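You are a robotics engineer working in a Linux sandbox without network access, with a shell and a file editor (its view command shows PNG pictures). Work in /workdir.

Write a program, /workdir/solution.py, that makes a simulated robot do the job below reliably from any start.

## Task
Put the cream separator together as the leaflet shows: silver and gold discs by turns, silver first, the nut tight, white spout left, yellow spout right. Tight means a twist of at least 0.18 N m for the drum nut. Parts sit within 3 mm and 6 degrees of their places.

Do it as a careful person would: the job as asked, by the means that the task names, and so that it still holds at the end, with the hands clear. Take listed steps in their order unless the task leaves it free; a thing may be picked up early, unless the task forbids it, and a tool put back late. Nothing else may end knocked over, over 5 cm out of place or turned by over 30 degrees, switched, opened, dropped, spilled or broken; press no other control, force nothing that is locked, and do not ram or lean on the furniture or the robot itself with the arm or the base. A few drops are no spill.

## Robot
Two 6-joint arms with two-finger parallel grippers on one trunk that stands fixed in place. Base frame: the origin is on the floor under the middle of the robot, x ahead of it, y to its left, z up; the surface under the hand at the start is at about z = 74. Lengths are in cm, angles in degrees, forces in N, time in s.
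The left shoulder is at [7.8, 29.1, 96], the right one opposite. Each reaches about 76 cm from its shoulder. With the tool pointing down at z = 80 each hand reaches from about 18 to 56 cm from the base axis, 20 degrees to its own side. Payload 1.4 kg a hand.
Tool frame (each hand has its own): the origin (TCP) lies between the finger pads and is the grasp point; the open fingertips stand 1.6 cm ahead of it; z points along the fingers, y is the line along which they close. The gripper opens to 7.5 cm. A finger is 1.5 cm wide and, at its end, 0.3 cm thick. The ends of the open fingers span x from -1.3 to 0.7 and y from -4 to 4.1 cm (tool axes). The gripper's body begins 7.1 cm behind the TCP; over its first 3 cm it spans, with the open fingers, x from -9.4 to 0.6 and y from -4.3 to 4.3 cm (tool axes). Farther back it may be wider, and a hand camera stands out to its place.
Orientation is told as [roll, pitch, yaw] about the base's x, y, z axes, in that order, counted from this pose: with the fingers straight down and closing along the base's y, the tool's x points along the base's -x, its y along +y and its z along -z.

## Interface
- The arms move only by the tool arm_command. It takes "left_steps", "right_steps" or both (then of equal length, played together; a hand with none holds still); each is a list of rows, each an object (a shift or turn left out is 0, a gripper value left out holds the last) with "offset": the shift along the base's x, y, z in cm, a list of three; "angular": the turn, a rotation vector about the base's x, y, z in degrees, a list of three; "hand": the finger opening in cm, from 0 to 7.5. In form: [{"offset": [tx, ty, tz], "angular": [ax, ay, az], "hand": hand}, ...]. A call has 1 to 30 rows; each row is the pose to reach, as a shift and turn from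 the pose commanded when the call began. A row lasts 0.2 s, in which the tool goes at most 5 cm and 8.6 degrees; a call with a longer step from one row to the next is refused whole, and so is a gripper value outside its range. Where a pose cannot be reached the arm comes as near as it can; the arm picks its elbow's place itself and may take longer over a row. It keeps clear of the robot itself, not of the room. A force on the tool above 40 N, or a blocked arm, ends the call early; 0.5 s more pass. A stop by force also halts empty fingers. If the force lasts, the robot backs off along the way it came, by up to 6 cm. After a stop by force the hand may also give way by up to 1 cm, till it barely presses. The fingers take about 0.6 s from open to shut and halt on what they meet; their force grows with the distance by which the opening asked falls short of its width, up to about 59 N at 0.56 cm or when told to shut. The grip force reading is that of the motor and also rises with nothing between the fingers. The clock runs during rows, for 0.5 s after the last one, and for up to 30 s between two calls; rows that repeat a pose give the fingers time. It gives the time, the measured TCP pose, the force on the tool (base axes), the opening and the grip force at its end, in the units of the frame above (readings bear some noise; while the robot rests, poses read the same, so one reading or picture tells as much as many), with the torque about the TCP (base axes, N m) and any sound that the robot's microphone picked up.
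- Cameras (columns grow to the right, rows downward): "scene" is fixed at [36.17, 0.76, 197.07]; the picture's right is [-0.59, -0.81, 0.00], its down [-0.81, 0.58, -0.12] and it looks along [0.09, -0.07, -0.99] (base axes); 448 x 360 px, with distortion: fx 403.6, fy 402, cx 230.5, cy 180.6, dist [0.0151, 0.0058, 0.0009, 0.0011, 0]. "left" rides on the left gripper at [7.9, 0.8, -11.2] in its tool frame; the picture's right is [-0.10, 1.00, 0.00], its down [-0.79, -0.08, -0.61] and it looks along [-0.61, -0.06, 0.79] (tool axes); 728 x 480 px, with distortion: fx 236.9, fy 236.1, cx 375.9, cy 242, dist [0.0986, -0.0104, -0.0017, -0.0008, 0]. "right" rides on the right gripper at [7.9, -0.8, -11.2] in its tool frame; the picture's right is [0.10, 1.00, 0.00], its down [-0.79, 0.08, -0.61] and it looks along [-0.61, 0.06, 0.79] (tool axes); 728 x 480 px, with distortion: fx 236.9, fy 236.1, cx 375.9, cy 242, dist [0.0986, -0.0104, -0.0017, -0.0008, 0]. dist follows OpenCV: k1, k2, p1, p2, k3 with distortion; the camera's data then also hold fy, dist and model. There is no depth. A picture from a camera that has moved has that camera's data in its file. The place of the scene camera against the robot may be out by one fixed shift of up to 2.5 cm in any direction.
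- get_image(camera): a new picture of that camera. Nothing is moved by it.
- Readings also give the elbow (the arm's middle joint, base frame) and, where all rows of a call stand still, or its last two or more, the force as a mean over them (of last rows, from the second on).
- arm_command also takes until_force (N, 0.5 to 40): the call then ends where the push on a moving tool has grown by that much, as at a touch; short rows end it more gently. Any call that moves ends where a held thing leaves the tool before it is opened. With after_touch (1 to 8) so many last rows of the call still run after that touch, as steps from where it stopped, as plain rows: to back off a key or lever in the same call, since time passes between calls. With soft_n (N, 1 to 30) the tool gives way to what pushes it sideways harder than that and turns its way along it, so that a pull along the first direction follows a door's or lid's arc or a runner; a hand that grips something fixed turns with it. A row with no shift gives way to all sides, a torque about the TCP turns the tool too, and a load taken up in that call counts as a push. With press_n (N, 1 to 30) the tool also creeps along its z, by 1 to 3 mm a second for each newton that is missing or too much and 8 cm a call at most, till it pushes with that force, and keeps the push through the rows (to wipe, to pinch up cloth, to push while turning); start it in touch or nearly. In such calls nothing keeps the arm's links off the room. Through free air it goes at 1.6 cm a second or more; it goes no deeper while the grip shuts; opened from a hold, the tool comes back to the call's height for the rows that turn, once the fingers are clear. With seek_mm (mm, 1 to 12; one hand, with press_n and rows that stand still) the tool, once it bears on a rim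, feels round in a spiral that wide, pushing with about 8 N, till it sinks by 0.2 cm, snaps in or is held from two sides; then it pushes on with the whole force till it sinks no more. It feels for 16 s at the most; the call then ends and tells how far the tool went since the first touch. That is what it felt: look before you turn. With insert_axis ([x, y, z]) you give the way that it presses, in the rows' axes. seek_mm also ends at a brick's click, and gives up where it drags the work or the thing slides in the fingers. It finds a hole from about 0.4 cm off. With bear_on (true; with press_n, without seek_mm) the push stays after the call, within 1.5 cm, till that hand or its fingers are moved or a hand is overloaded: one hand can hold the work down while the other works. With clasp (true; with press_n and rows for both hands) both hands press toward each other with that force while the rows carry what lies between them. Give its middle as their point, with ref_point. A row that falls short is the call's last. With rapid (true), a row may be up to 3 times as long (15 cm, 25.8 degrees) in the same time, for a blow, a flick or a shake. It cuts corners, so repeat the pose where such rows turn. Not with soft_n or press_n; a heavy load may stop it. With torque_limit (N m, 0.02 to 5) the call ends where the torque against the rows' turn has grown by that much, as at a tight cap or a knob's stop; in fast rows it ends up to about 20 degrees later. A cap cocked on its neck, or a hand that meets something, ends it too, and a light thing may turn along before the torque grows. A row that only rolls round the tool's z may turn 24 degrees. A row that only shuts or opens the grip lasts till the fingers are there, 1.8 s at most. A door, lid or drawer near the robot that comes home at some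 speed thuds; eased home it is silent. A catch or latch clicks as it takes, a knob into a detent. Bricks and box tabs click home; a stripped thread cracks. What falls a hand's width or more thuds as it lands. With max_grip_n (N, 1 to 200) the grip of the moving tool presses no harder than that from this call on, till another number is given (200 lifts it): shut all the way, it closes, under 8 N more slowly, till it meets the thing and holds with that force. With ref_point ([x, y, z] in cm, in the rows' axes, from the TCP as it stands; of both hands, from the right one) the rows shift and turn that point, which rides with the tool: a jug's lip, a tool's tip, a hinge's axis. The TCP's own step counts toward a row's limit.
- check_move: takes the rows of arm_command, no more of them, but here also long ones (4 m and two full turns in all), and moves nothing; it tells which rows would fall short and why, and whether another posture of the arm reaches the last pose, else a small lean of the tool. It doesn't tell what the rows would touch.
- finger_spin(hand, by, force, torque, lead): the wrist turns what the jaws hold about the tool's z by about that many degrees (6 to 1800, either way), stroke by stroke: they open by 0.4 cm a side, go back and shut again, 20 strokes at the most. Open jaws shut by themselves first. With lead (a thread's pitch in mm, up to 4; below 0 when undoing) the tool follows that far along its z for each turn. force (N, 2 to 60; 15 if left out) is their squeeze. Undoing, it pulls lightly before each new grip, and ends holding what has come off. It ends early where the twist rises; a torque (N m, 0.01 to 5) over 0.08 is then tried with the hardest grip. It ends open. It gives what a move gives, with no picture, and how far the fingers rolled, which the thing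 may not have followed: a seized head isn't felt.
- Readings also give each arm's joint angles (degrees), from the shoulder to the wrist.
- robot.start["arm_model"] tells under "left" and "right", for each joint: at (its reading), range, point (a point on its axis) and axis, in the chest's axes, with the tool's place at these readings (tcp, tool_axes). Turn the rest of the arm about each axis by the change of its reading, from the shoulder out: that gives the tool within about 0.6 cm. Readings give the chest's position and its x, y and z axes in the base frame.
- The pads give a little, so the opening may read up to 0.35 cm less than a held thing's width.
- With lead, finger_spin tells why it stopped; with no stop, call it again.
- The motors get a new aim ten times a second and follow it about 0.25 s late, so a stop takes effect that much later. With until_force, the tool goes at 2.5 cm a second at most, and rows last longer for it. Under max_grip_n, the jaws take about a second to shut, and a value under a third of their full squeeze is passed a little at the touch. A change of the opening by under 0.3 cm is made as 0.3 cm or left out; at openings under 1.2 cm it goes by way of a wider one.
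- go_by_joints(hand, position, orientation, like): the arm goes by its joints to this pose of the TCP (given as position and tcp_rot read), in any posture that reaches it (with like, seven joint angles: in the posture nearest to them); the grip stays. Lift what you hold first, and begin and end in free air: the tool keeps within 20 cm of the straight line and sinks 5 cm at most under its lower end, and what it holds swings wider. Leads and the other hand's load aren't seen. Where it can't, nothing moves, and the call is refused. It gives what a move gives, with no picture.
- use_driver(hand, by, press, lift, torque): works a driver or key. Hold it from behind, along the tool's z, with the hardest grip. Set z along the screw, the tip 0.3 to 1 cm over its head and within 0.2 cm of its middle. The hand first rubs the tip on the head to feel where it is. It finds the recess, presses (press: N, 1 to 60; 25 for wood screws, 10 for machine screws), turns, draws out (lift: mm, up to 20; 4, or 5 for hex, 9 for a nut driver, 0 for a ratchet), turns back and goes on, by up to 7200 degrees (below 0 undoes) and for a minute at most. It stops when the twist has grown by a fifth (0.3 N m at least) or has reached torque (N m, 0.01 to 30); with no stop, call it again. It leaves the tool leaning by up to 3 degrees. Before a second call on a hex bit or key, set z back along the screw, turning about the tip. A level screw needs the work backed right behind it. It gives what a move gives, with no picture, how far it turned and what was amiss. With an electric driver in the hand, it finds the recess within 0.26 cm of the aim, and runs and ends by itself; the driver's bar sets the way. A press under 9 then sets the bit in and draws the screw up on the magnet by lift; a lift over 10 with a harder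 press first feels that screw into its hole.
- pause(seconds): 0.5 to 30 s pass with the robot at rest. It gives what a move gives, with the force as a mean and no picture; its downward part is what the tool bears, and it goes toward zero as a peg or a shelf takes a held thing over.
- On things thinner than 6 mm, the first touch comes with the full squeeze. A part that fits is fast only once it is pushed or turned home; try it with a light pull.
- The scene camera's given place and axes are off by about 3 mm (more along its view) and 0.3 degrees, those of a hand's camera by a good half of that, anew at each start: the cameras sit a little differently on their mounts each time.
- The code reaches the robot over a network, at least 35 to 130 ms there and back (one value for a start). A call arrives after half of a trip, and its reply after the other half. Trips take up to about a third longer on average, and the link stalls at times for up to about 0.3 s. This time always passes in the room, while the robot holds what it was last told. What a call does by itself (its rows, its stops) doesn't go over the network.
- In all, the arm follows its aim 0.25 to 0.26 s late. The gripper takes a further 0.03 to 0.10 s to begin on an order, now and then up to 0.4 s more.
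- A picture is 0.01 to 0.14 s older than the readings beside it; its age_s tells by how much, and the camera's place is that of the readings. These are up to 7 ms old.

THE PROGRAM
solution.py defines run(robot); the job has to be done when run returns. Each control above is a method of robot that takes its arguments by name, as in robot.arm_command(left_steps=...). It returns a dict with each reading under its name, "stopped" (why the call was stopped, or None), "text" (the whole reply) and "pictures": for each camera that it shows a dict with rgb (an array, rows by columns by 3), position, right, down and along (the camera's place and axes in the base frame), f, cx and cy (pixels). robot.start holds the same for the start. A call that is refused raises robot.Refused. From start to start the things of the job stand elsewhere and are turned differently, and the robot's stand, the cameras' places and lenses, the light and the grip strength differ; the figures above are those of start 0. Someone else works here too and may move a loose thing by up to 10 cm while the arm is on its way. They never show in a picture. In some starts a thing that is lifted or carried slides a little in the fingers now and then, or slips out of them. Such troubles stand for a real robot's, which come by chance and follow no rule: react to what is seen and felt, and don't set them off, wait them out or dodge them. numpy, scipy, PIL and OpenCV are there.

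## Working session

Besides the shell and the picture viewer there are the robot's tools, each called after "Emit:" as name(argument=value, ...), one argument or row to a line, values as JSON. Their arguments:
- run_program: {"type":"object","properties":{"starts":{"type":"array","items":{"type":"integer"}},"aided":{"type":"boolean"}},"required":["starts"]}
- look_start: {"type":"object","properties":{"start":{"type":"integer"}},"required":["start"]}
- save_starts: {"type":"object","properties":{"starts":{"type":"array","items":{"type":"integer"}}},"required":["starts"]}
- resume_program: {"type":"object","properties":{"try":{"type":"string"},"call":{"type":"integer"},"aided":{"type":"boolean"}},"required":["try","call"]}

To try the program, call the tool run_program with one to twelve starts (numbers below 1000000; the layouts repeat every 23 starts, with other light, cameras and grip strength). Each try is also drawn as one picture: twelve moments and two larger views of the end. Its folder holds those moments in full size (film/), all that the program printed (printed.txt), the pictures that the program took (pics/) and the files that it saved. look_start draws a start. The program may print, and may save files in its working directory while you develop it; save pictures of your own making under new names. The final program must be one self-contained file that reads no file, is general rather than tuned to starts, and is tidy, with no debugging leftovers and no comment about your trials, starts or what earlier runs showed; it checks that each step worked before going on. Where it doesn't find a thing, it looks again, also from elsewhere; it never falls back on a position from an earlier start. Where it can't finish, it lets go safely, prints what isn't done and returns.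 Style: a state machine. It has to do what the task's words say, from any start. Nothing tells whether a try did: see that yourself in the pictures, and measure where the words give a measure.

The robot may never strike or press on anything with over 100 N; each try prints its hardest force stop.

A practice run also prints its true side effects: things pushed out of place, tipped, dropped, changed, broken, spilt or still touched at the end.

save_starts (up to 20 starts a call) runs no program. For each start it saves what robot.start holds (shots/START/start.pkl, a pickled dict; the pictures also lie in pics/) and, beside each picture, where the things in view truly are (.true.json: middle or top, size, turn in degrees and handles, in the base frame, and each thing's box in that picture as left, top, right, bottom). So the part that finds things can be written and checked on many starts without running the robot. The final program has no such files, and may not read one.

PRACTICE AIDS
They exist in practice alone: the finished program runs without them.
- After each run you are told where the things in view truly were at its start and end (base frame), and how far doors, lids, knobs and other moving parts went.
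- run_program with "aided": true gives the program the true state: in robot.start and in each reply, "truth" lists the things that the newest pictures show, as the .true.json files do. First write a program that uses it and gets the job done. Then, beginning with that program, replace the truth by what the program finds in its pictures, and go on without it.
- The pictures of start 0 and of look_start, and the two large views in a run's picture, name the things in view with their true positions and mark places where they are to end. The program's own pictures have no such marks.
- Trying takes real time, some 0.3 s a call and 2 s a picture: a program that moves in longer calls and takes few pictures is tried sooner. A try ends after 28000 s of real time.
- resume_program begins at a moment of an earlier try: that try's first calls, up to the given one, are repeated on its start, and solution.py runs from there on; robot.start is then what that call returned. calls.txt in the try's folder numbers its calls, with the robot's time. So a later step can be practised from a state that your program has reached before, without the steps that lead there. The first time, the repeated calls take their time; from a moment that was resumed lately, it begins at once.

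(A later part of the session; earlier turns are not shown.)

```bash
cd /workdir; sed -n 278,420p src/60_job.py
```

```text
        return None

    def shut_in_by(self, step):
        """The parts near the stand that no hand could take after a step, each with its step and the bodies to come."""
        for later in STEPS[len(self.stack):] if SHAPES[step.kind].radius > 5 else ():
            coming = [(SHAPES[s.kind], self.stand.pose * Pose(UP * s.seat, spin(s.turn or 0)))
                      for s in STEPS[len(self.stack) - 1:STEPS.index(later)] if s.kind != "float"]
            for thing in [t for t in self.loose if t.kind == later.kind and np.linalg.norm(t.pose.p - self.stand.pose.p) < 30]:
                gone = [t for t in self.loose if t.kind in [s.kind for s in STEPS[:STEPS.index(later)]]]
                if not self.plan_pick([thing], later, self.stand.pose, lambda t: self.bodies(t, *gone) + coming):
                    yield thing, later, coming

    def free_spots(self, thing):
        """The flat places where a part could stand well clear of the others, nearest first."""
        spots = [spot for spot in self.spots if gap(placed(thing.shape.balls, spot.shifted(UP)), self.bodies(thing), 0) > 1.0]
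        return sorted(spots, key=lambda spot: np.linalg.norm(spot.p - thing.pose.p))

    def plan_shift(self, thing, step, coming):
        """Plans to move a part to a spot from which it can be taken for its step. Returns whether there is one."""
        for spot in self.free_spots(thing) if thing.kind not in HOLDERS else ():
            if self.plan_pick([Thing(thing.kind, spot)], step, self.stand.pose, lambda _: self.bodies(thing) + coming):
                self.step, self.axis = aside(thing.kind), spot
                self.plan = self.plan_pick([thing], self.step, spot, self.bodies)
                if self.plan:
                    return True
        return False

    # ---- states: bringing the stand within reach

    def move_stand(self):
        """Pulls the stand by its rim toward the place that both hands reach, with the crank at the back."""
        stand, pinch, stroke = self.stand, PINCHES["stand"], None
        stand.pose = Pose(stand.pose.p, spin(stand.pose.yaw))
        self.strokes += 1
        there = np.linalg.norm(stand.pose.p[:2] - self.floor.goal) < 1.2 + 0.2 * self.strokes
        if not (there and abs(stand.pose.yaw) < 2 + 0.1 * self.strokes) and self.strokes < 16:
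            self.floor.chart(self.bodies(stand))
            stroke = plan_stroke(self.arms, self.floor, stand, self.bodies(stand))
        if not stroke:
            note('stand at', stand.pose.p, stand.pose.yaw, 'goal', self.floor.goal, 'strokes', self.strokes - 1)
            self.floor = None
            return self.choose
        arm, grip, poses = stroke
        note('stroke', arm.hand, stand.pose.p, stand.pose.yaw, '->', poses[-1].p, poses[-1].yaw, 'tilt', angle_between(-UP, grip.axis), level=1)
        self.reach_for(arm, stand, grip)
        arm.grip(0, pinch.force)
        self.drag(arm, poses)
        arm.grip(pinch.opening)
        self.withdraw(arm)
        if not self.measure(arm, stand, spread(1.5, 0.2, 0.5), 3.0):
            raise self.lose(stand, "isn't where it was pulled to")
        note('stand', stand.pose.p, stand.pose.yaw, level=1)
        return self.move_stand

    def drag(self, arm, poses):
        """Draws the pinched stand through some poses. The pull grows with the lag; it lifts a little and holds the stand upright."""
        hold, pull, lift = poses[0].inverse() * arm.pose, np.zeros(3), 6.0
        swing = wrap(poses[-1].yaw - poses[0].yaw)
        stride = int(np.clip(1.2 / np.linalg.norm((poses[1] * hold).p - (poses[0] * hold).p), 1, 4))
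        tools = [pose * hold for pose in poses[::stride]]
        tools[-1] = poses[-1] * Pose(R=spin(np.sign(swing) * max(3.5 - abs(swing) / 12, 0))) * hold
        for i in range(1, len(tools) + 3):
            last = min(i, len(tools) - 1)
            force = pull + 8 * unit(tools[last].p - tools[last - 1].p)
            if arm.follow(arm.line(tools[last])[-1:], 1.0, np.r_[force + lift * UP, cross(-3 * UP, force)]):
                break
            miss = (tools[last].p - arm.pose.p) * [1, 1, 0]
            note('  miss', tools[last].p - arm.pose.p, np.degrees(turn_vector(tools[last].R @ arm.pose.R.T)), 'F', arm.force, force, lift, arm.opening, level=1)
            moved = arm.pose * hold.inverse()
            upright = Pose(poses[0].p, spin(moved.yaw))
            self.stand.pose = upright.shifted((arm.pose.p - (upright * hold).p + 6 * (UP - moved.axis)) * [1, 1, 0])
            if i >= len(tools) - 1 and np.linalg.norm(miss) < 0.5:
                break
            pull += 3 * miss
            pull *= min(1, 13 / (np.linalg.norm(pull) + 1e-6))
            lift = np.clip(lift + 0.5 * (arm.force[2] + 5), 0, 20)
        arm.glide(self.stand.pose * hold, 0.6)
        note('by hand', self.stand.pose.p, self.stand.pose.yaw, level=1)

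    # ---- states: moving a part

    def reach_for(self, arm, thing, grip):
        """Brings the open fingers round a thing, looking at it on the way."""
        self.travel(arm, arm.solve(backed(thing.pose * grip, BACK_OFF), 2.5))
        arm.take_up()
        arm.grip(thing.pinch.opening)
        for back, reach in ((2.8, 1.2), (0, 0)):
            fit = refit(arm.look(), thing, self.things(), spread(0.6, 0.15, 1.5, 2), reach, True)
            if not fit:
                raise self.lose(thing, "isn't where it was")
            note('  seen', thing.kind, fit.pose.p - thing.pose.p, 'm %.2f' % fit.match, 'lean %.1f' % angle_between(fit.pose.axis, UP), level=1)
            thing.pose = fit.pose
            if back:
                arm.settle(backed(thing.pose * grip, back), 0.15)
        for _ in range(2):
            stopped = arm.glide(thing.pose * grip, 0.3, until_force=12)
            miss = arm.pose.p - (thing.pose * grip).p
            note('  at grip', miss, stopped, level=1)
            if stopped or abs(miss @ arm.pose.R[:, 1]) < 0.15 and np.linalg.norm(miss) < 0.3:
                break
        if stopped or np.linalg.norm(miss) > 0.5:
            raise Trouble(f"the fingers didn't get round the {thing.kind}")
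        if thing.lies_flat:
            arm.glide(arm.pose.shifted(-1.2 * UP), 0.2, until_force=5)

    def pick(self):
        """Takes the part and lifts it."""
        arm, thing, grip = self.plan
        note('pick', thing.kind, arm.hand, thing.pose.p, 'tilt', angle_between(-UP, grip.axis), '' if self.step.bases else 'ASIDE', level=1)
        pinch = thing.pinch
        thing.failures.append((thing.pose * grip).R)
        self.reach_for(arm, thing, grip)
        hold = arm.pose.inverse() * thing.pose
        arm.grip(0, pinch.force)
        note('  width', arm.opening, level=1)
        if arm.squeeze < 4 or not max(pinch.width - 0.45, 0.1) < arm.opening < pinch.width + (0.9 if pinch.offset else 0.25):
            raise Trouble(f"the fingers shut to {arm.opening:.1f} cm on the {thing.kind}")
        self.loose.remove(thing)
        arm.load, arm.hold, self.misses = thing, hold.shifted([0, grip.inverse().p[1] - hold.p[1], 0]), 0
        self.lift(arm)
        self.sight_load(arm.look())
        return self.carry

    def lift(self, arm):
        """Raises the part straight up, clear of the pegs or of the stack."""
        place = self.stand.pose.inverse()((arm.pose * arm.hold).p)
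        clear = STEPS[len(self.stack) - 1].entry + HOVER if np.hypot(*place[:2]) < 4 else LIFT + max(REST[arm.load.kind], TRAY) - TABLE
        if place[2] < clear:
            arm.move(arm.pose.shifted((clear - place[2]) * UP), 0.7)
            arm.move(arm.pose.shifted(0.3 * UP), hold=2)

    def tool_for(self, height):
        """The tool's pose that holds the part on the axis at some height."""
        return self.axis * Pose(self.trim + UP * height, spin(self.turn)) * self.arm.hold.inverse()

    def carry(self):
        """Brings the part over its place."""
        arm, step = self.arm, self.step
        if step.bases:
            self.axis = self.stand.pose
        setting = plan_setting(arm, step, arm.hold, self.axis, self.bodies())
        if not setting:
            raise Trouble(f"the {step.kind} can't be set down as it is held")
```

```bash
cd /workdir; cat src/50_plan.py; cat src/30_arm.py
```

```text
# ---------------------------------------------------------------- planning grips, ways and viewpoints

BACK_OFF = 6.0      # how far behind a grip the hand stops to look
LIFT = 2.8          # how far a part is lifted straight up
HOVER = 0.8         # how far over the stack a part is lined up
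SLACK = 0.12        # how far over its seat a part with play is let go, so that the hand doesn't push it aside


def gap(balls, bodies, floor=TRAY):
    """The least distance from some balls to the floor, the robot's trunk and shoulders, and some bodies; exact up to 4 cm."""
    x, y, z, r = balls.T
    trunk = np.hypot(np.maximum(x - 17.2, 0), np.maximum(z - 85.7, 0))
    shoulder = np.hypot(np.maximum(np.hypot(x - 6, abs(y) - 30) - 6, 0), np.maximum(z - 101, 0))
    least = (np.minimum(np.minimum(trunk, shoulder), z - floor) - r).min()
    for shape, pose in bodies:
        near = balls[np.linalg.norm(balls[:, :3] - pose(shape.middle), axis=1) - balls[:, 3] < shape.extent + 4]
        if len(near):
            least = min(least, (shape.distance(pose.inverse()(near[:, :3])) - near[:, 3]).min())
    return least


def backed(tool, distance):
    return tool.shifted(-distance * tool.axis)


def grip_pose(pinch, azimuth, tilt, side):
    """The tool's pose in a part's frame, leaning toward an azimuth, with the wedge of each finger centred on the pinch."""
    t = np.radians(tilt)
    tip = pinch.tip + max(-1.1 * np.sin(t), 0)
    depth = pinch.level - tip
    corner = np.array([1.6 * np.sin(t) - 0.55 * np.cos(t), 0, -1.6 * np.cos(t) - 0.55 * np.sin(t)])
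    ahead = (1.1 * np.cos(t) - depth * np.tan(t) + (depth - 1.1 * np.sin(t)) * np.tan(np.radians(42) - t)) / 2
    return Pose(R=spin(azimuth)) * Pose([-ahead, side * pinch.offset, tip] - corner, tool_axes(0, tilt))


def ease(arm, tools, opening, bodies, floor=TRAY, load=None):
    """How comfortably the arm takes some tool poses: (the least gap, a score), or None if it can't."""
    readings = []
    for tool in tools:
        readings.append(arm.solve(tool))
        if readings[-1] is None:
            return None
    balls = np.vstack([arm.balls(q, opening, False) for q in readings])
    least = gap(balls, bodies, floor)
    room = min(arm.room(q) for q in readings)
    twist = max(abs(np.degrees(q[4]) - 90) + 0.3 * abs(np.degrees(q[5])) for q in readings)
    return least, 4 * min(least, 0.8) + 0.15 * min(room, 10) - 0.02 * twist


def plan_setting(arm, step, hold, axis, bodies):
    """The best turn about the stack's axis for setting a part down that is held so: (score, turn), or None."""
    pinch, options = PINCHES[step.kind], []
    period = SHAPES[step.kind].period
    turns = np.arange(0, 360, 10) if step.turn is None else step.turn + np.arange(0, 360, period)
    for angle in turns:
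        tools = [axis * Pose(UP * (step.entry + HOVER), spin(angle)) * hold.inverse(),
                 axis * Pose(UP * (step.seat + step.drop), spin(angle - step.twist)) * hold.inverse()]
        found = ease(arm, tools + [backed(tools[1], 3)], pinch.width + 1.0, bodies, min(TRAY, axis.p[2]))
        if found and found[0] > 0:
            options.append((found[1], angle))
    return max(options, default=None)


def ground(thing):
    """The height of the floor, going by a thing's lowest point, and the edge of the board on which it leans, if it does."""
    pose, slope = thing.pose, np.hypot(*thing.pose.axis[:2])
    radius, height, _ = min(thing.shape.profile, key=lambda corner: corner[1] * pose.axis[2] - corner[0] * slope)
    floor = pose.p[2] + height * pose.axis[2] - radius * slope
    if slope < 0.07 or floor > TRAY + 0.7:
        return (TRAY if floor > TRAY + 0.7 else pose.p[2]), []
    uphill = ((TRAY - TABLE) / slope - radius) * pose.axis[2] - 0.3 + BOARD.radius
    return floor, [(BOARD, Pose([*(pose.p - uphill * level(heading(pose.axis)))[:2], floor]))]


def plan_grip(arm, thing, step, axis, others):
    """The best grip with which a part can be both taken and set down, as the tool's pose in the part's frame, or None."""
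    floor, board = ground(thing)
    pinch, bodies, options = thing.pinch, others + board + [thing.body], []
    tilts = range(-5 * int(angle_between(UP, thing.pose.axis) / 5), 71, 5)
    for tilt, side in itertools.product(tilts, (-1, 1) if pinch.offset else (1,)):
        takes = []
        for lean in range(-80, 81, 10):
            grip = grip_pose(pinch, arm.outward(thing.pose.p) + lean - thing.pose.yaw, tilt, side)
            tool = thing.pose * grip
            found = ease(arm, [tool.shifted(LIFT * UP), tool, backed(tool, BACK_OFF / 2), backed(tool, BACK_OFF)], pinch.opening, bodies, floor)
            if found and found[0] > 0.05:
                tried = sum(np.exp(-(np.linalg.norm(turn_vector(tool.R @ R.T)) / 0.4) ** 2) for R in thing.failures)
                takes.append((found[1] - abs(tilt - 15) / 40 - 3 * tried, grip))
        takes.sort(key=lambda take: -take[0])
        for score, grip in takes[:1 if step.turn is None else None]:
            setting = plan_setting(arm, step, grip.inverse(), axis, others)
            if setting:
                options.append((score + setting[0], grip))
    return max(options, key=lambda option: option[0], default=(0, None))[1]


def plan_turning(arms, axis, bodies):
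    """The best stroke for screwing the nut down: (arm, tilt, the azimuths from first to last), or None."""
    pinch, options = PINCHES["nut"], []
    for arm, tilt in itertools.product(arms, range(0, 41, 4)):
        def clear(azimuth):
            tools = [axis * Pose(UP * height) * grip_pose(pinch, azimuth, tilt, 1) for height in (NUT_SEAT, NUT_SEAT + 3.5)]
            found = ease(arm, tools, pinch.opening, bodies)
            return bool(found) and found[0] > 0

        for free, azimuths in itertools.groupby(arm.outward(axis.p) - axis.yaw + np.arange(100, -101, -10), clear):
            azimuths = list(azimuths)
            spare = max(len(azimuths) - 13, 0) // 2
            if free and len(azimuths) > 3:
                options.append((10 * min(len(azimuths), 13) - 2.5 * tilt, arm, tilt, azimuths[spare:spare + 13]))
    return max(options, key=lambda option: option[0])[1:] if options else None


def detours():
    """Changes of the joints after the start and before the goal of a way: the shoulder raised, then at random."""
    for first, last in sorted(itertools.product(range(0, 41, 8), repeat=2), key=lambda pair: sum(pair) + max(pair)):
        yield np.radians([[0, -first, 0, 0, 0, 0], [0, -last, 0, 0, 0, 0]])
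    chance = np.random.default_rng(0).normal([0, -20, 0, 0, 0, 0], [15, 15, 25, 25, 8, 8], (150, 2, 6))
    yield from np.radians(chance * np.linspace(0.4, 1.3, 150)[:, None, None])


def plan_way(arm, goal, bodies, height):
    """Readings that lead to a goal clear of some bodies, and over some height as far as may be."""
    def gaps_at(q):
        balls = arm.balls(q)
        return np.array([gap(balls, bodies), 2.5 + 0.3 * ((balls[:, 2] - balls[:, 3]).min() - height)])

    ends = np.array([arm.q, goal])
    first, last = gaps_at(arm.q), gaps_at(goal)
    low, high = np.minimum(arm.limits[:, 0], ends), np.maximum(arm.limits[:, 1], ends)
    best = (-np.inf, None)
    for detour in detours():
        corners = [arm.q, *np.clip(ends + detour, low, high), goal]
        path = [q for a, b in zip(corners, corners[1:]) for q in arm.steps(a, b, 2.0)]
        spare = np.inf
        for i, q in enumerate(path):
            wanted = np.minimum(2.5, np.minimum(first + 0.35 * i, last + 0.35 * (len(path) - 1 - i)) - 0.3)
            spare = min(spare, *(gaps_at(q) - wanted))
            if spare < min(best[0], 0):
                break
        if spare > best[0]:
            best = spare, [b for a, b in zip(corners, corners[1:]) if abs(b - a).max() > 0] or [goal]
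        if spare >= 0:
            break
    if best[0] < -1.2:
        raise NoWay(f"no clear way for the {arm.hand} arm")
    return best[1]


def plan_vantage(arm, points, bodies, distance=22.0, swing=0.0, rise=40.0, floor=TRAY):
    """Readings at which the hand's camera sees some points, from about a given way round and up."""
    middle = np.mean(points, 0)
    grid = np.array(list(itertools.product(range(-45, 46, 15), range(10, 71, 10), (1, 1.2, 1.45), range(-45, 46, 15), range(0, 51, 10))))
    bearing, pitch, far, pan, tilt = grid.T
    a, b = np.radians(arm.outward(middle) + bearing), np.radians(pitch)
    eyes = middle - (far * distance)[:, None] * np.c_[np.cos(a) * np.cos(b), np.sin(a) * np.cos(b), -np.sin(b)]
    axes = Rotation.from_euler("yz", np.c_[-tilt, np.degrees(a) + pan], degrees=True).as_matrix() @ TOOL_DOWN
    pixels = arm.lens.project((points - eyes[:, None]) @ axes @ arm.mount.R)
    score = 8 * arm.lens.sees(pixels).mean(1) - (abs(bearing - swing) + abs(pitch - rise) + 0.4 * abs(pan)) / 30 - 2 * far
    score -= np.linalg.norm(pixels.clip(0, arm.lens.size).mean(1) - [arm.lens.centre[0], 130], axis=1) / 400
    for i in np.argsort(-score)[:2500]:
        q = arm.solve(Pose(eyes[i] - axes[i] @ arm.mount.p, axes[i]))
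        if q is not None and gap(arm.balls(q), bodies, floor) > 3:
            return q
    raise NoWay(f"the {arm.hand} hand finds no place to look from")


class Floor:
    """Where the stand can be: its flange on the bare table, and its crank clear of the parts."""

    ORIGIN, CELL, SIZE = np.array([15.0, -40.0]), 0.5, (140, 150)
    CRANK = np.array([(8.6, 0), (8.6, -3), (8.6, -6.3), (11, -6.3), (13.6, -6.3)])
    PIVOT = 5.6         # a sideways pull at the rim turns the stand about a point this far beyond its axis

    def __init__(self, views, stand):
        self.cells = np.dstack([*(self.ORIGIN[:, None, None] + self.CELL * np.indices(self.SIZE)), np.full(self.SIZE, TABLE + 0.4)])
        tones, back = [], stand.pose.inverse()
        for view in views:
            pixels = view.project(self.cells)
            seen = view.sees(pixels) & (unit(view.pose.p - self.cells)[..., 2] > 0.5)
            seen[seen] = ~stand.shape.hides(back(view.pose.p), back(self.cells[seen]))
            tones.append(np.ma.array(view.lookup(view.tone, pixels)[..., 0], mask=~seen))
        tone = np.ma.median(np.ma.stack(tones), 0).filled(0)
        away = np.linalg.norm(self.cells - stand.pose.p, axis=2)
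        taken = (tone < 0.7 * np.percentile(tone[(away > 8.5) & (away < 13)], 60)) & (away > 8.6)
        taken = cv2.morphologyEx(taken.astype(np.uint8), cv2.MORPH_OPEN, np.ones((4, 4), np.uint8), anchor=(-1, -1))
        self.bare = cv2.distanceTransform(1 - taken, cv2.DIST_L2, 5) * self.CELL - stand.shape.radius
        self.bare[self.cells[..., 0] > max(stand.pose.p[0], 52) + 2] = 0
        demerit = np.hypot(self.cells[..., 0] - 25, self.cells[..., 1] + 9) + 0.8 * np.clip(4 - self.bare, 0, 4)
        self.goal = self.cells.reshape(-1, 3)[np.argmin(demerit + 99 * ((self.bare < 1.2) | (self.cells[..., 0] < 34)))][:2]

    def at(self, image, places):
        return View.lookup(image.astype(np.float32), ((places - self.ORIGIN) / self.CELL)[..., ::-1])

    def room(self, places, yaws):
        """How much the stand has to spare at some places and turns."""
        c, s = np.cos(np.radians(yaws))[..., None], np.sin(np.radians(yaws))[..., None]
        crank = places[..., None, :] + np.stack([c * self.CRANK[:, 0] - s * self.CRANK[:, 1], s * self.CRANK[:, 0] + c * self.CRANK[:, 1]], -1)
        return np.minimum(self.at(self.bare, places) - 0.8, self.at(self.clear, crank).min(-1) - 2.3)

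    def chart(self, bodies):
        """Works out how much swinging leads to the goal from each place and turn, going round some bodies."""
        self.clear = np.min([shape.distance(pose.inverse()(self.cells + 5.6 * UP)) for shape, pose in bodies], 0)
        i, j, k = np.indices((36, 41, 36))
        toll = np.where(self.room(self.goal + np.stack([i - 4, j - 20], -1), 10.0 * k) > 0, 1.0, 6.0)
        self.far = np.full(toll.shape, 999.0)
        self.far[4, 20, 0] = 0
        for _ in range(60):
            for move in itertools.product((-1, 0, 1), repeat=3):
                shift, twist = np.hypot(*move[:2]), 1.2 * abs(move[2])
                self.far = np.minimum(self.far, np.roll(self.far, move, (0, 1, 2)) + toll * (max(shift, twist) + 0.35 * min(shift, twist)))

    def cost(self, places, yaws):
        return map_coordinates(self.far, [*(places - self.goal + (4, 20)).T, yaws / 10], order=1, mode="grid-wrap")

    def strokes(self, pose):
        """Swings by the rim, best first: the azimuth of the grip, and the stand's poses on the way.

        A straight pull at the rim would tip the stand, so each swing draws it only a little toward the grip."""
        turns = np.r_[-52:-12:4, -12:13:1.5, 16:53:4]
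        azimuth, angle, draw = (g.ravel() for g in np.meshgrid(np.arange(0, 360, 10), turns, np.linspace(0, 0.05, 3), indexing="ij"))
        swept = angle[:, None] * np.linspace(0, 1, 13)
        moves = (draw * abs(angle) + 1j * self.PIVOT * np.radians(angle))[:, None] / 12 * np.exp(1j * np.radians(azimuth[:, None] + swept))
        moves[:, 1:], moves[:, 0] = (moves[:, 1:] + moves[:, :-1]) / 2, 0
        places, yaws = pose.p[:2] + np.dstack([moves.real, moves.imag]).cumsum(1), pose.yaw + swept
        room = self.room(places[:, ::2], yaws[:, ::2])
        cost = self.cost(places[:, -1], yaws[:, -1]) + 999 * (room.min(1) < np.minimum(room[:, 0], 0) - 0.05)
        for i in np.argsort(cost)[:np.sum(cost < self.cost(places[:1, 0], yaws[:1, 0])[0] - 0.1)]:
            yield azimuth[i], [Pose([*p, pose.p[2]], spin(yaw)) for p, yaw in zip(places[i], yaws[i])]


def plan_stroke(arms, floor, stand, bodies):
    """The best pull that an arm can make: (arm, grip in the stand's frame, the stand's poses), or None."""
    pinch = PINCHES["stand"]
    for azimuth, poses in floor.strokes(stand.pose):
        options = []
        for arm, side in itertools.product(arms, (-1, 1)):
            lean = azimuth - 90 * side
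            if abs(wrap(lean - arm.outward(stand.pose.p))) > 80:
                continue
            for tilt in range(5, 46, 8):
                grip = grip_pose(pinch, lean - stand.pose.yaw, tilt, side)
                tools = [poses[-1] * grip, poses[0] * grip, poses[6] * grip] + [backed(p * grip, BACK_OFF) for p in (poses[0], poses[-1])]
                found = ease(arm, tools, pinch.opening, bodies)
                if found and found[0] > 1.5 and min(arm.room(arm.solve(tool)) for tool in tools[:3]) > 4:
                    if ease(arm, tools[1:2], pinch.opening, [stand.body])[0] > -0.05:
                        options.append((found[1] - tilt / 15, arm, grip))
        if options:
            return *max(options, key=lambda option: option[0])[1:], poses
    return None


# ---------------------------------------------------------------- the arms

STIFFNESS = np.degrees([5, 5, 5, 0.5, 0.27, 0.17])    # N m per radian
PLAY = np.radians([0.03, 0.27, 0.14, 0.6, 0.5, 0.55])    # how far friction keeps each joint behind its command
MARGINS = np.radians([[5, 5], [5, 5], [44, 5], [3, 3], [12, 12], [4, 4]])
BORNE = np.array([[10], [8], [5], [8]]) * (np.arange(6) <= [[1], [2], [3], [5]])    # N of each link that each joint bears
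DRIFT = np.radians(1.0)     # how far a joint's error can follow the posture in one row
FINGER_LINES = [[(0.49, 4.12, 1.53), (0.54, 4.53, -1.02), (0.54, 5.69, -3.82)],
                [(-0.56, 3.81, 1.63), (-2.17, 3.89, 0.24), (-3.76, 4.06, -1.12)]]
FINGERS = Shape([(0, 0, 0), (0.01, 0, 0), (0, 0.01, 0)], lines=[
    (np.multiply(a, (1, side, 1)), np.multiply(b, (1, side, 1)), 1.0)
    for line in FINGER_LINES for a, b in zip(line, line[1:]) for side in (-1, 1)])
# Balls (x, z, radius) that make up a finger, and (x, y, z, radius) for the rest of the hand, in tool axes.
FINGER_BALLS = np.array([(0.55, 1.45, .15), (-0.3, 1.45, .15), (0.5, 0.5, .25), (-1.3, 0.5, .25), (0.3, -0.7, .4), (-1.3, -0.7, .4),
                         (-2.7, -0.8, .4), (0, -2.2, .65), (-2, -2.2, .65), (-4.1, -2.3, .65), (-0.3, -4, 1), (-2.4, -4, 1),
                         (-4.5, -4, 1), (-6.6, -4.3, 1), (-0.5, -6, 1.2), (-3, -6, 1.2), (-5.6, -6, 1.2), (-8.4, -5.4, 1.2)])
HAND_BALLS = np.array([(x, y, -8.6, 1.7) for x in (-1, -4.4, -7.8) for y in (-3.3, 0, 3.3)]
                      + [(-4.4, 0, -12, 3.3), (-4.4, 0, -16.7, 3.6), (1.5, 0, -12.2, 0.9), (4, 0, -12.2, 0.9),
                         (6.2, 0, -12.2, 1.1), (8.6, 0, -12.1, 2.3)])


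def placed(balls, pose):
    return np.c_[pose(balls[:, :3]), balls[:, 3]]


def jacobian(tool, points, axes):
    """The tool's shift and turn per turn of each joint."""
    return np.vstack([np.cross(axes, tool.p - points).T, axes.T])


def turn_between(a, b, axis):
    """The angle about an axis from one vector to another."""
    return np.arctan2(axis @ cross(a, b), a @ b - (a @ axis) * (b @ axis))


class Arm:
    """One arm: its kinematics, how the true hand differs from the readings, and its motions."""

    def __init__(self, robot, hand):
        self.robot, self.hand = robot, hand
        self.side = 1 if hand == "left" else -1
        start, model = robot.start, robot.start["arm_model"][hand]
        chest = Pose(start["chest position"], squared_up(start["chest axes"]))
        used = [i for i, (low, high) in enumerate(model["range"]) if high > low]
        self.home = np.radians(model["at"])[used]
        self.limits = np.radians(model["range"])[used] + MARGINS * [1, -1]
        self.points = chest(np.array(model["point"])[used])
        self.axes = unit(np.array(model["axis"])[used]) @ chest.R.T
        self.home_tool = chest * Pose(model["tcp"], squared_up(model["tool_axes"]))
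        self.wrist = self.points[5] + self.axes[5] * ((self.points[4] - self.points[5]) @ self.axes[5])
        self.offsets, self.flex, self.shift = np.zeros(6), np.zeros(6), np.zeros(3)
        self.q = self.sent = self.joints(self.read_pose(start))
        self.adrift = False     # whether the commanded pose is in doubt
        self.opening, self.squeeze = start[hand + "_grip_width"], 0.0
        self.force, self.torque = np.zeros(3), np.zeros(3)
        self.lens = View(start["pictures"][hand], hand, 7.5)
        self.mount = self.read_pose(start).inverse() * self.lens.pose
        self.lens.pose = Pose()
        self.load = self.hold = None    # the thing in the hand, and its pose in tool axes

    # ---- kinematics

    def chain(self, q):
        """The tool's pose, and each joint's point and axis, at some joint angles."""
        moved, points, axes = Pose(), [], []
        for point, axis, angle in zip(self.points, self.axes, q - self.home):
            points.append(moved(point))
            axes.append(moved.R @ axis)
            R = turn(axis * angle)
            moved = moved * Pose(point - R @ point, R)
        return moved * self.home_tool, np.array(points), np.array(axes)

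    def joints(self, pose):
        """The joint angles that give a tool pose, or None beyond the arm's length."""
        (p1, p2, p3, p4, _, _), (a1, a2, _, _, a5, a6) = self.points, self.axes
        motion = pose * self.home_tool.inverse()
        d1 = turn_between(self.wrist - p1, motion(self.wrist) - p1, a1)
        back = turn(-a1 * d1)
        R = back @ motion.R
        sense = np.sign(a2 @ cross(a5, a6))
        d5 = np.arcsin(np.clip(sense * a2 @ R @ a6, -1, 1)) - np.arcsin(sense * a2 @ a6)
        pitch = turn_between(turn(a5 * d5) @ a6, R @ a6, a2)
        d6 = turn_between(a5, (turn(a2 * pitch) @ turn(a5 * d5)).T @ R @ a5, a6)
        reach = back @ (motion(self.wrist) - p1) + p1 - turn(a2 * pitch) @ (self.wrist - p4) - p2
        upper, fore = p3 - p2, p4 - p3
        bend = (reach @ reach - upper @ upper - fore @ fore) / (2 * np.sqrt((upper @ upper) * (fore @ fore)))
        if abs(bend) > 1:
            return None
        bent = turn_between(upper, fore, a2)
        d3 = np.sign(bent) * np.arccos(bend) - bent
        d2 = turn_between(upper + turn(a2 * d3) @ fore, reach, a2)
        return wrap(self.home + [d1, d2, d3, pitch - d2 - d3, d5, d6], 2 * np.pi)

    @staticmethod
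    def weight_torques(tool, points, axes):
        """About how hard the arm's own weight turns each joint (N m)."""
        centres = np.array([(points[1] + points[2]) / 2, (points[2] + points[3]) / 2, points[4], tool((-4.4, 0, -9))])
        levers = centres[:, None] - points
        return (BORNE * (levers[..., 0] * axes[:, 1] - levers[..., 1] * axes[:, 0])).sum(0) / 100

    def errors(self, q):
        """How far the joints truly are from some readings: by their zeros, their flex and a shift of the tool."""
        chain = self.chain(q)
        return self.offsets + self.flex * self.weight_torques(*chain) + np.linalg.solve(jacobian(*chain), np.r_[self.shift, 0, 0, 0])

    def true_chain(self, q):
        return self.chain(q + self.errors(q))

    def pose_at(self, q):
        return self.true_chain(q)[0]

    @property
    def pose(self):
        return self.pose_at(self.q)

    def solve(self, pose, slack=0.0):
        """The readings at which the tool truly has a pose, or None if it can't get there."""
        true = q = self.joints(pose)
        for _ in range(8):
            if true is None or self.room(q) < -20:
                return None
            q, last = true - self.errors(np.clip(q, *(self.limits + [-0.05, 0.05]).T)), q
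            if abs(q - last).max() < 0.002:
                break
        return q if self.room(q) > -slack else None

    def room(self, q):
        """Degrees to the nearest joint limit."""
        return np.degrees(min((q - self.limits[:, 0]).min(), (self.limits[:, 1] - q).min()))

    def outward(self, point):
        return heading(np.asarray(point) - self.points[0])

    def balls(self, q, opening=None, loaded=True):
        """Centres and radii of balls that cover the fingers, the hand, the forearm and the load."""
        tool, points, _ = self.true_chain(q)
        x, z, r = FINGER_BALLS.T
        half = (self.opening if opening is None else opening) / 2
        hand = [np.c_[x, side * (half + r), z, r] for side in (-1, 1)] + [HAND_BALLS + [0, 0, 0, 0.5]]
        if loaded and self.load:
            hand.append(placed(self.load.shape.balls, self.hold))
        links = np.vstack([np.linspace(points[2], points[3], 5), points[4]])
        return np.vstack([placed(np.vstack(hand), tool), np.c_[links, np.full(6, 4.0)]])

    # ---- motion

    def read_pose(self, reply):
        R = Rotation.from_euler("xyz", reply[self.hand + "_tcp_rot"], degrees=True).as_matrix()
        return Pose(reply[self.hand + "_position"], R @ TOOL_DOWN)

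    def read(self, reply):
        """Takes in a reply. Returns why its call ended short, or None."""
        self.q = self.joints(self.read_pose(reply))
        self.opening, self.squeeze = reply[self.hand + "_grip_width"], reply[self.hand + "_gripper_force"]
        self.force, self.torque = np.array(reply[self.hand + "_ft_force"]), np.array(reply[self.hand + "_torque"])
        stopped = reply.get("stopped") or next((key for key in reply if "out of reach" in key), None)
        if stopped:
            self.sent, self.adrift = self.q, True
        return stopped

    def take_up(self):
        """In free air: commands the pose outright. Rows count from the last command, and their small errors add up."""
        pose = self.chain(self.sent)[0]
        angles = Rotation.from_matrix(pose.R @ TOOL_DOWN).as_euler("xyz", degrees=True)
        with suppress(self.robot.Refused):
            reply = self.robot.go_by_joints(hand=self.hand, position=pose.p.tolist(), orientation=angles.tolist(),
                                            like=np.insert(np.degrees(self.sent), 2, 0).tolist())
            self.adrift = False
            self.read(reply)

    def send(self, path, opening=None, hold=0, **options):
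        """Plays a path of commanded joint angles. Returns why it was stopped, or None."""
        path = list(path) + [path[-1]] * hold
        for first in range(0, len(path), 30):
            origin, rows = self.chain(self.sent)[0], []
            for q in path[first:first + 30]:
                pose = self.chain(q)[0]
                rows.append({"offset": (pose.p - origin.p).tolist(), "angular": np.degrees(turn_vector(pose.R @ origin.R.T)).tolist()})
                if opening is not None:
                    rows[-1]["hand"] = float(opening)
            reply = self.robot.arm_command(**{self.hand + "_steps": rows}, **options)
            self.sent = path[first:first + 30][-1]
            if stopped := self.read(reply):
                return stopped
        return None

    def steps(self, a, b, stride):
        """Joint angles from a (left out) to b, so close that the tool goes a stride (cm) at most in each step."""
        samples = np.linspace(a, b, 2 + int(abs(b - a).max() / 0.15))
        poses, drift = [self.chain(q)[0] for q in samples], abs(np.diff([self.errors(q) for q in samples], axis=0)).max()
        longest = max(max(np.linalg.norm(p.p - o.p), np.degrees(np.linalg.norm(turn_vector(p.R @ o.R.T))) / 2)
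                      for p, o in zip(poses, poses[1:]))
        return list(np.linspace(a, b, int(np.ceil((len(poses) - 1) * max(longest / stride, drift / DRIFT) + 1e-6)) + 1)[1:])

    def follow(self, goals, stride=3.0, pull=np.zeros(6), **options):
        """Goes through some readings. The commands lead by each joint's friction, and by its give under the load and
        under a pull (N and N cm)."""
        path, at = [self.sent], self.q
        for goal in goals:
            tool, points, axes = self.chain(goal)
            torques = pull @ jacobian(tool, points, axes)
            if self.load:
                torques += np.cross(axes, (tool * self.hold)(self.load.shape.middle) - points)[:, 2] * WEIGHTS.get(self.load.kind, 0)
            lead = PLAY * np.clip((goal - at) / np.radians(0.15), -1, 1) + torques / 100 / STIFFNESS
            for q in self.steps(at, goal, stride):
                path += self.steps(path[-1], q + lead, 4.0)
            at = goal
        return self.send(path[1:], **options)

    def line(self, pose, start=None):
        """Readings along the straight way to a pose."""
        start = start or self.pose
        size = max(np.linalg.norm(pose.p - start.p) / 2.5, np.degrees(np.linalg.norm(turn_vector(pose.R @ start.R.T))) / 8)
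        goals = [self.solve(start.toward(pose, share), 2.5) for share in np.linspace(0, 1, int(size) + 2)[1:]]
        if any(q is None for q in goals):
            raise NoWay(f"the {self.hand} arm can't reach {np.round(pose.p, 1)}")
        return goals

    def glide(self, pose, stride=1.0, **options):
        return self.follow(self.line(pose), stride, **options)

    def move(self, pose, stride=1.0, **options):
        """Goes straight to a pose, where nothing ought to stop it."""
        stopped = self.glide(pose, stride, **options)
        if stopped:
            raise Trouble(f"the {self.hand} arm was stopped: {stopped}")

    def settle(self, pose, tolerance=0.15, point=(0, 0, 0)):
        """Goes to a pose in free air, and again until a point in tool axes has got there."""
        for _ in range(3):
            self.move(pose, hold=1)
            if np.linalg.norm((self.pose(point) - pose(point)) * [1, 1, 0.5]) < tolerance:
                return

    def seek(self):
        """Presses down and feels round for a hole. Returns how far the tool sank after it first touched."""
        reply = self.robot.arm_command(**{self.hand + "_steps": [{}, {}]}, press_n=6, seek_mm=5, insert_axis=[0, 0, -1])
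        self.read(reply)
        self.sent, self.adrift = self.q, True
        return -reply.get(f"the {self.hand} tool went since the first touch", (0, 0, 0))[2]

    def holds(self):
        """Whether the fingers still press on the load."""
        return self.load is not None and self.squeeze > 4 and self.opening > max(0.1, 0.3 * PINCHES[self.load.kind].width)

    def grip(self, opening, force=200):
        """Opens or shuts the fingers; where a push from the side halts them, they get another go."""
        for _ in range(3):
            if not self.send([self.sent], opening, hold=1, max_grip_n=force):
                return

    def look(self):
        """A picture, with the camera placed as well as the arm knows it."""
        view = View(self.robot.get_image(camera=self.hand)["pictures"][self.hand], self.hand, self.opening)
        view.arm, view.q, view.pose = self, self.q, self.pose * self.mount
        return view

    def find_fingers(self, views):
        """Sets the camera's place on the hand from the open fingers in some pictures."""
        blend = copy.copy(views[0])
        blend.tone = np.percentile([np.minimum(v.tone, 0.6) for v in views], 70, axis=0).astype(np.float32)
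        blend.free, blend.pose = np.ones_like(blend.free), self.mount
        fit = Fit(blend, [(FINGERS, Pose())], Pose(), spread(0.25, 0.25, 0.05, 0.05), turned=True, blurs=(4, 3, 2, 1.3, 1, 1))
        if fit.match > 0.5:
            self.mount = fit.pose.inverse() * self.mount
        return fit
```

```bash
cd /workdir; cat src/40_survey.py
```

```text
# ---------------------------------------------------------------- finding the parts, and calibrating the arms on them

SHOWN = 0.44    # the share of a part's outline that the pictures have to show


class Thing:
    """A part and where it is believed to be."""

    def __init__(self, kind, pose):
        self.kind, self.shape, self.pose = kind, SHAPES[kind], pose
        self.home = Pose(pose.p) if pose.p.any() and pose.axis[2] > 0.998 else None     # where it stood upright at first
        self.sightings = []
        self.failures = []          # the tool's axes in the grips that came to nothing

    @property
    def body(self):
        return self.shape, self.pose

    @property
    def lies_flat(self):
        """Whether it is a disc that is off its peg, so that the fingertips can't get under its rim."""
        return PINCHES[self.kind].tip < 0 and self.pose.p[2] < TRAY + 0.6

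    @property
    def pinch(self):
        return PINCHES[self.kind]._replace(tip=0.25, level=0.35) if self.lies_flat else PINCHES[self.kind]

    def overlaps(self, shape, pose):
        """Whether another body would stand in the same place."""
        return np.linalg.norm((pose(shape.middle) - self.pose(self.shape.middle))[:2]) < 0.8 * (shape.radius + self.shape.radius)


class Sighting:
    """A part's pose as one picture shows it, kept in the camera's frame."""

    def __init__(self, kind, fit):
        self.kind, self.view = kind, fit.view
        self.local = fit.view.pose.inverse() * fit.pose
        axes = np.kron(np.eye(2), fit.view.pose.R)
        self.information = axes.T @ fit.information @ axes
        self.worth = (fit.match - 0.35) * np.sqrt(fit.weight)

    @property
    def pose(self):
        return self.view.pose * self.local


def hiders_of(view, pose, things):
    """The bodies that may stand between the camera and a place."""
    sight = pose.p - view.pose.p
    near = []
    for thing in things:
        to = thing.pose(thing.shape.middle) - view.pose.p
        nearest = to - sight * np.clip(to @ sight / (sight @ sight), 0, 1)
        if np.linalg.norm(nearest) < thing.shape.radius + thing.shape.height / 2 + 5:
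            near.append(thing.body)
    return near


def convincing(fit, shape, least=0.45, beyond_doubt=1.0):
    colour = fit.view.share(shape.colour, fit.pose(shape.skin(60)))[0]
    return fit.match > least and fit.weight > 12 and fit.shown > 0.4 and (colour > 0.3 or fit.match > beyond_doubt)


def in_sight(view, shape, pose):
    near = np.linalg.norm(pose(shape.middle) - view.pose.p) < 32 + 4 * shape.radius
    return near and view.sees(view.project(pose(shape.landmarks))).mean() > 0.4


def detect(view, kind):
    """Sightings of one kind of part by its colour, in a picture whose place is only roughly known."""
    shape, found = SHAPES[kind], []
    for guess in colour_peaks(view, shape, Pose(UP * REST[kind]), WORK_AREA, COUNTS[kind] + 2):
        guess, score = align(view, shape, guess, 0.7 + 0.15 * shape.radius, 2.5)
        if score > 0.1:
            fit = max((Fit(view, [(shape, Pose())], guess, spread(1.5, 1.5, 6), blurs=blurs) for blurs in (BLURS, WIDE_BLURS[1:])),
                      key=lambda f: f.match)
            if convincing(fit, shape) and abs(fit.pose.p[2] - REST[kind]) < 3.5:
                found.append(Sighting(kind, fit))
    return found


def gather(sightings, reach):
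    """Groups sightings into things; of those that claim one place or exceed their number, the best seen stay."""
    groups, things = [], []
    for s in sorted(sightings, key=lambda s: -s.worth):
        near = [t for t in groups if t.kind == s.kind and np.linalg.norm(t.pose.p - s.pose.p) < reach]
        if not near:
            near = [Thing(s.kind, s.pose)]
            groups += near
        if all(other.view is not s.view for other in near[0].sightings):
            near[0].sightings.append(s)
    for t in sorted(groups, key=lambda t: -sum(s.worth for s in t.sightings)):
        if sum(o.kind == t.kind for o in things) < COUNTS[t.kind] and not any(o.overlaps(*t.body) for o in things):
            things.append(t)
    return things


def confirm(views, thing, others):
    """Fits a thing in each picture that ought to show it, and keeps the sightings. Returns how well they do, from 0 to 1."""
    others = [t for t in others if t is not thing]
    fits = [Fit(view, [(thing.shape, Pose())], thing.pose, spread(0.5, 0.5, 2), hiders_of(view, thing.pose, others))
            for view in views if in_sight(view, *thing.body)]
    thing.sightings = [Sighting(thing.kind, fit) for fit in fits if convincing(fit, thing.shape, 0.4)]
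    return np.mean([fit.match for fit in fits if fit.shown > 0.4]) if len(thing.sightings) > 1 else 0.0


def outline_peaks(views, shape, rest, known, area, step=0.3, tile=20):
    """The free places in an area where the outline of a body resting as given shows best in all pictures, best first."""
    xs, ys = (np.arange(low + step * tile / 2, high + step * tile / 2, step * tile) for low, high in area)
    shifts = np.c_[(np.indices((tile, tile)).reshape(2, -1).T - (tile - 1) / 2) * step, np.zeros(tile * tile)]
    score = np.zeros((len(xs), tile, len(ys), tile), np.float32)
    for (i, x), (j, y) in itertools.product(enumerate(xs), enumerate(ys)):
        pose = rest.shifted((x, y, 0))
        scores = [shift_scores(view, shape, pose, shifts, hiders_of(view, pose, known)) for view in views if in_sight(view, shape, pose)]
        if len(scores) > 1:
            score[i, :, j] = np.divide(*sum(scores)).reshape(tile, tile) * len(scores) / (len(scores) + 1)
    score = score.reshape(len(xs) * tile, -1)
    peaks = np.argwhere((score == cv2.dilate(score, np.ones((11, 11), np.uint8))) & (score > 0.07))
    for i, j in sorted(peaks, key=lambda peak: -score[tuple(peak)]):
        pose = rest.shifted(shifts[0] + (xs[0] + step * i, ys[0] + step * j, 0))
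        shares = [view.share(shape.colour, pose(shape.skin(60)))[0] for view in views if in_sight(view, shape, pose)]
        if len(shares) > 1 and np.mean(shares) > 0.25 and not any(t.overlaps(shape, pose) for t in known):
            yield pose


def fit_all(views, kind, guess, others):
    """A thing near a guess as all pictures show it; it may lean, as on the edge of a board."""
    shape = SHAPES[kind]
    first, *more = [view for view in views if in_sight(view, shape, guess)]
    hiders = [t.body for t in others if np.linalg.norm(t.pose.p - guess.p) < 12 + t.shape.extent]
    leans = [guess.turned(turn(0.2 * level(a)), guess(shape.middle / 3)) for a in range(0, 360, 60)]
    fits = [Fit(first, [(shape, Pose())], guess, spread(1, 0.7, 12), hiders, blurs=WIDE_BLURS[1:], more=more)]
    if fits[0].match < 0.55:
        fits += [Fit(first, [(shape, Pose())], lean, spread(1, 0.7, 12), hiders, blurs=WIDE_BLURS[3:], more=more) for lean in leans]
    return Thing(kind, max(fits, key=lambda fit: fit.match).pose)


def find(views, kind, known, rests, area=WORK_AREA):
    """The parts of one kind that are missing among known things, as far as some well placed pictures show them."""
    wanted, found = COUNTS[kind] - sum(t.kind == kind for t in known), []
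    for rest in rests:
        if len(found) < wanted:
            guesses = itertools.islice(outline_peaks(views, SHAPES[kind], rest, known + found, area), wanted + 1)
            things = [fit_all(views, kind, guess, known) for guess in guesses]
            for score, thing in sorted(((confirm(views, t, known), t) for t in things), key=lambda pair: -pair[0]):
                if score > SHOWN and len(found) < wanted and not any(t.overlaps(*thing.body) for t in known + found):
                    found.append(thing)
    return found


# How far each may be off: the joints' zeros, their flex, the arm's base, and the camera's place and turn on the hand.
ARM_DOUBT = np.r_[np.radians([0.4, 0.7, 0.9, 3, 1.5, 2]), np.radians([1e-3, 0.1, 0.15, 0.4, 1e-3, 1e-3]), [1.5] * 3,
                  [0.03] * 3, np.radians([0.2] * 3)]
TIP_DOUBT = 0.5
VIEW_DOUBT = np.r_[[0.06] * 3, np.radians([0.12] * 3)]


def error_slopes(arm, q, of_camera):
    """The true pose of the camera or of the tool, and its shift and turn per error of the arm."""
    tool, points, axes = arm.true_chain(q)
    pose = tool * arm.mount if of_camera else tool
    by_joint = jacobian(pose, points, axes)
    return pose, np.hstack([by_joint, by_joint * arm.weight_torques(*arm.chain(q)), np.eye(6)[:, :3], of_camera * np.kron(np.eye(2), tool.R)])


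def calibrate(arms, views, things, rounds=6):
    """Finds the arms' errors and the things' poses with which all sightings agree."""
    n = len(ARM_DOUBT)
    first_view, first_thing = n * len(arms), n * len(arms) + 6 * len(views)
    columns_of = {arm: n * i + np.arange(n) for i, arm in enumerate(arms)}
    columns_of |= {item: first_view + 6 * i + np.arange(6) for i, item in enumerate(views + things)}
    prior = np.r_[np.tile(ARM_DOUBT, len(arms)), np.tile(VIEW_DOUBT, len(views)), np.full(6 * len(things), 10)] ** -2.0
    x, mounts = np.zeros(len(prior)), {arm: arm.mount for arm in arms}
    for arm in arms:
        x[columns_of[arm][:15]] = np.r_[arm.offsets, arm.flex, arm.shift]

    def add(columns, slope, weight, miss):
        H[np.ix_(columns, columns)] += slope.T @ weight @ slope
        pull[columns] -= slope.T @ weight @ miss

    for step in range(rounds + 1):
        H, pull, slopes = np.diag(prior), -prior * x, {}
        for arm in arms:
            arm.offsets, arm.flex, arm.shift, shift, twist = np.split(x[columns_of[arm]], [6, 12, 15, 18])
            arm.mount = Pose(mounts[arm].p + shift, turn(twist) @ mounts[arm].R)
            usual = np.mean([view.q for view in views if view.arm is arm], 0)
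            tool, slope = error_slopes(arm, usual, False)
            add(columns_of[arm], slope[:3], np.eye(3) / TIP_DOUBT ** 2, tool.p - arm.chain(usual)[0].p)
        for view in views:
            camera, slope = error_slopes(view.arm, view.q, True)
            own = x[columns_of[view]]
            view.pose, slopes[view] = Pose(camera.p + own[:3], turn(own[3:]) @ camera.R), np.hstack([slope, np.eye(6)])
        if step == rounds:
            return
        for thing in things:
            off = np.r_[0, 0, thing.pose.p[2] - REST[thing.kind], cross(UP, thing.pose.axis)]
            strange = (off[2] / 0.15) ** 2 + (off[3:] @ off[3:]) / np.radians(1.5) ** 2
            firm = np.r_[0, 0, 0.06 ** -2, [np.radians(0.5) ** -2] * 3] / (1 + strange * step / 3) ** 2
            add(columns_of[thing], np.eye(6), np.diag(firm), off)
            for s in thing.sightings:
                seen, axes = s.pose, np.kron(np.eye(2), s.view.pose.R)
                weight = axes @ s.information @ axes.T
                miss = np.r_[thing.pose.p - seen.p, cross(seen.axis, thing.pose.axis)]
                lever = np.block([[np.eye(3), np.cross(seen.p - s.view.pose.p, np.eye(3))], [np.zeros((3, 3)), np.eye(3)]])
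                add(np.r_[columns_of[s.view.arm], columns_of[s.view], columns_of[thing]], np.hstack([-lever @ slopes[s.view], np.eye(6)]),
                    weight / (1 + miss @ weight @ miss / (12 if step else 3000)), miss)
        change = np.linalg.solve(H, pull)
        x[:first_thing] += change[:first_thing]
        for thing in things:
            d = change[columns_of[thing]]
            thing.pose = Pose(thing.pose.p + d[:3], turn(d[3:]) @ thing.pose.R)


def refit(view, thing, others, doubt, reach=0.0, turned=False):
    """A known thing fitted anew in a picture, or None where the picture doesn't show it."""
    if not in_sight(view, *thing.body):
        return None
    hiders = hiders_of(view, thing.pose, [t for t in others if t is not thing])
    guess = align(view, thing.shape, thing.pose, reach, reach, hiders)[0] if reach else thing.pose
    if turned:
        fit = best_fit(view, thing.shape, turned_about(thing.shape, guess), doubt, hiders)
    else:
        fit = Fit(view, [(thing.shape, Pose())], guess, doubt, hiders)
    return fit if convincing(fit, thing.shape, 0.4, 0.6) else None


def held_pose(view, thing, others):
    """The pose of the part in the hand, or None. It may have swung about the pinch or slid in it; if it is hidden, it stays."""
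    shape, tool, hiders = thing.shape, view.arm.pose, hiders_of(view, thing.pose, others)
    pinch = tool(0.7 * UP)

    def swung(angle, axis=tool.R[:, 1]):
        return thing.pose.turned(turn(axis * np.radians(angle)), pinch)

    guesses = turned_about(shape, thing.pose) + [swung(angle) for angle in (-8, -4, 4, 8) if shape.extent > 4]
    guesses += [swung(angle, thing.pose.axis) for angle in (-6, -3, 3, 6) if PINCHES[thing.kind].offset and not shape.lines]
    fit = best_fit(view, shape, guesses, levered(spread(0.12, 0.3, 4, 4), thing.pose.p - pinch), hiders, WIDE_BLURS[3:], thing.pose)
    if fit.shown < 0.4:
        return thing.pose
    if fit.match < 0.6:
        guesses = [align(view, shape, swung(angle), 1.5, 0.5, hiders)[0] for angle in (0, -15, 15, -30, 30, -45, 45)]
        slid = best_fit(view, shape, guesses, spread(0.4, 0.4, 10, 10), hiders, WIDE_BLURS[1:])
        fit = slid if slid.match > max(fit.match + 0.08, 0.42) else fit
    note('  held m %.2f w %.0f shown %.2f' % (fit.match, fit.weight, fit.shown), level=1)
    return fit.pose if convincing(fit, shape, 0.33, 0.6) else None


def resting_poses(kind):
    """The ways in which a part that was moved may rest."""
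    return [Pose(UP * height) for height in sorted({REST[kind], TRAY, TABLE}, reverse=kind != "stand")]


def fuse(fits):
    """The pose on which the fits in several pictures agree."""
    first = fits[0].pose
    weights = [np.linalg.inv(fit.doubt + spread(0.1, 0.1, 0.2, 0.2)) for fit in fits]
    offs = [np.r_[fit.pose.p - first.p, turn_vector(fit.pose.R @ first.R.T)] for fit in fits]
    step = np.linalg.solve(sum(weights), sum(w @ off for w, off in zip(weights, offs)))
    return Pose(first.p + step[:3], turn(step[3:]) @ first.R)


def find_turn(views, thing, others):
    """Turns a thing about its axis to where its spout, crank or marks show. Returns how clear that is."""
    turns = np.arange(0, thing.shape.period, 3.0)
    scores = sum(turn_scores(view, thing.shape, pose, turns, hiders_of(view, pose, [t for t in others if t is not thing]))
                 for view, pose in views)
    best = turns[scores.argmax()]
    thing.pose = thing.pose * Pose(R=spin(best))
    return scores.max() - scores[abs(wrap(turns - best, thing.shape.period)) > 15].max()


def work_out(arms, views):
    """All parts that some pictures show; the arms are calibrated on the way, first on the parts of a plain colour."""
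    sightings = [s for view in views for kind in ("gold", "silver", "neck", "yellow", "chamber", "float", "stand") for s in detect(view, kind)]
    for reach in (4.0, 2.0):
        things = gather(sightings, reach)
        calibrate(arms, views, things)
    for last in (False, True):
        things = [t for t in things if confirm(views, t, things) > SHOWN]
        calibrate(arms, views, things, 4)
        for kind in sorted(SHAPES, key=lambda kind: -SHAPES[kind].radius):
            things += find(views, kind, things, resting_poses(kind)[:3 if last else 1])
        calibrate(arms, views, things, 4)
    for thing in things:
        if thing.shape.lines:
            find_turn([(s.view, Pose(s.pose.p, thing.pose.R)) for s in thing.sightings], thing, things)
    return [Thing(thing.kind, thing.pose) for thing in things]
```

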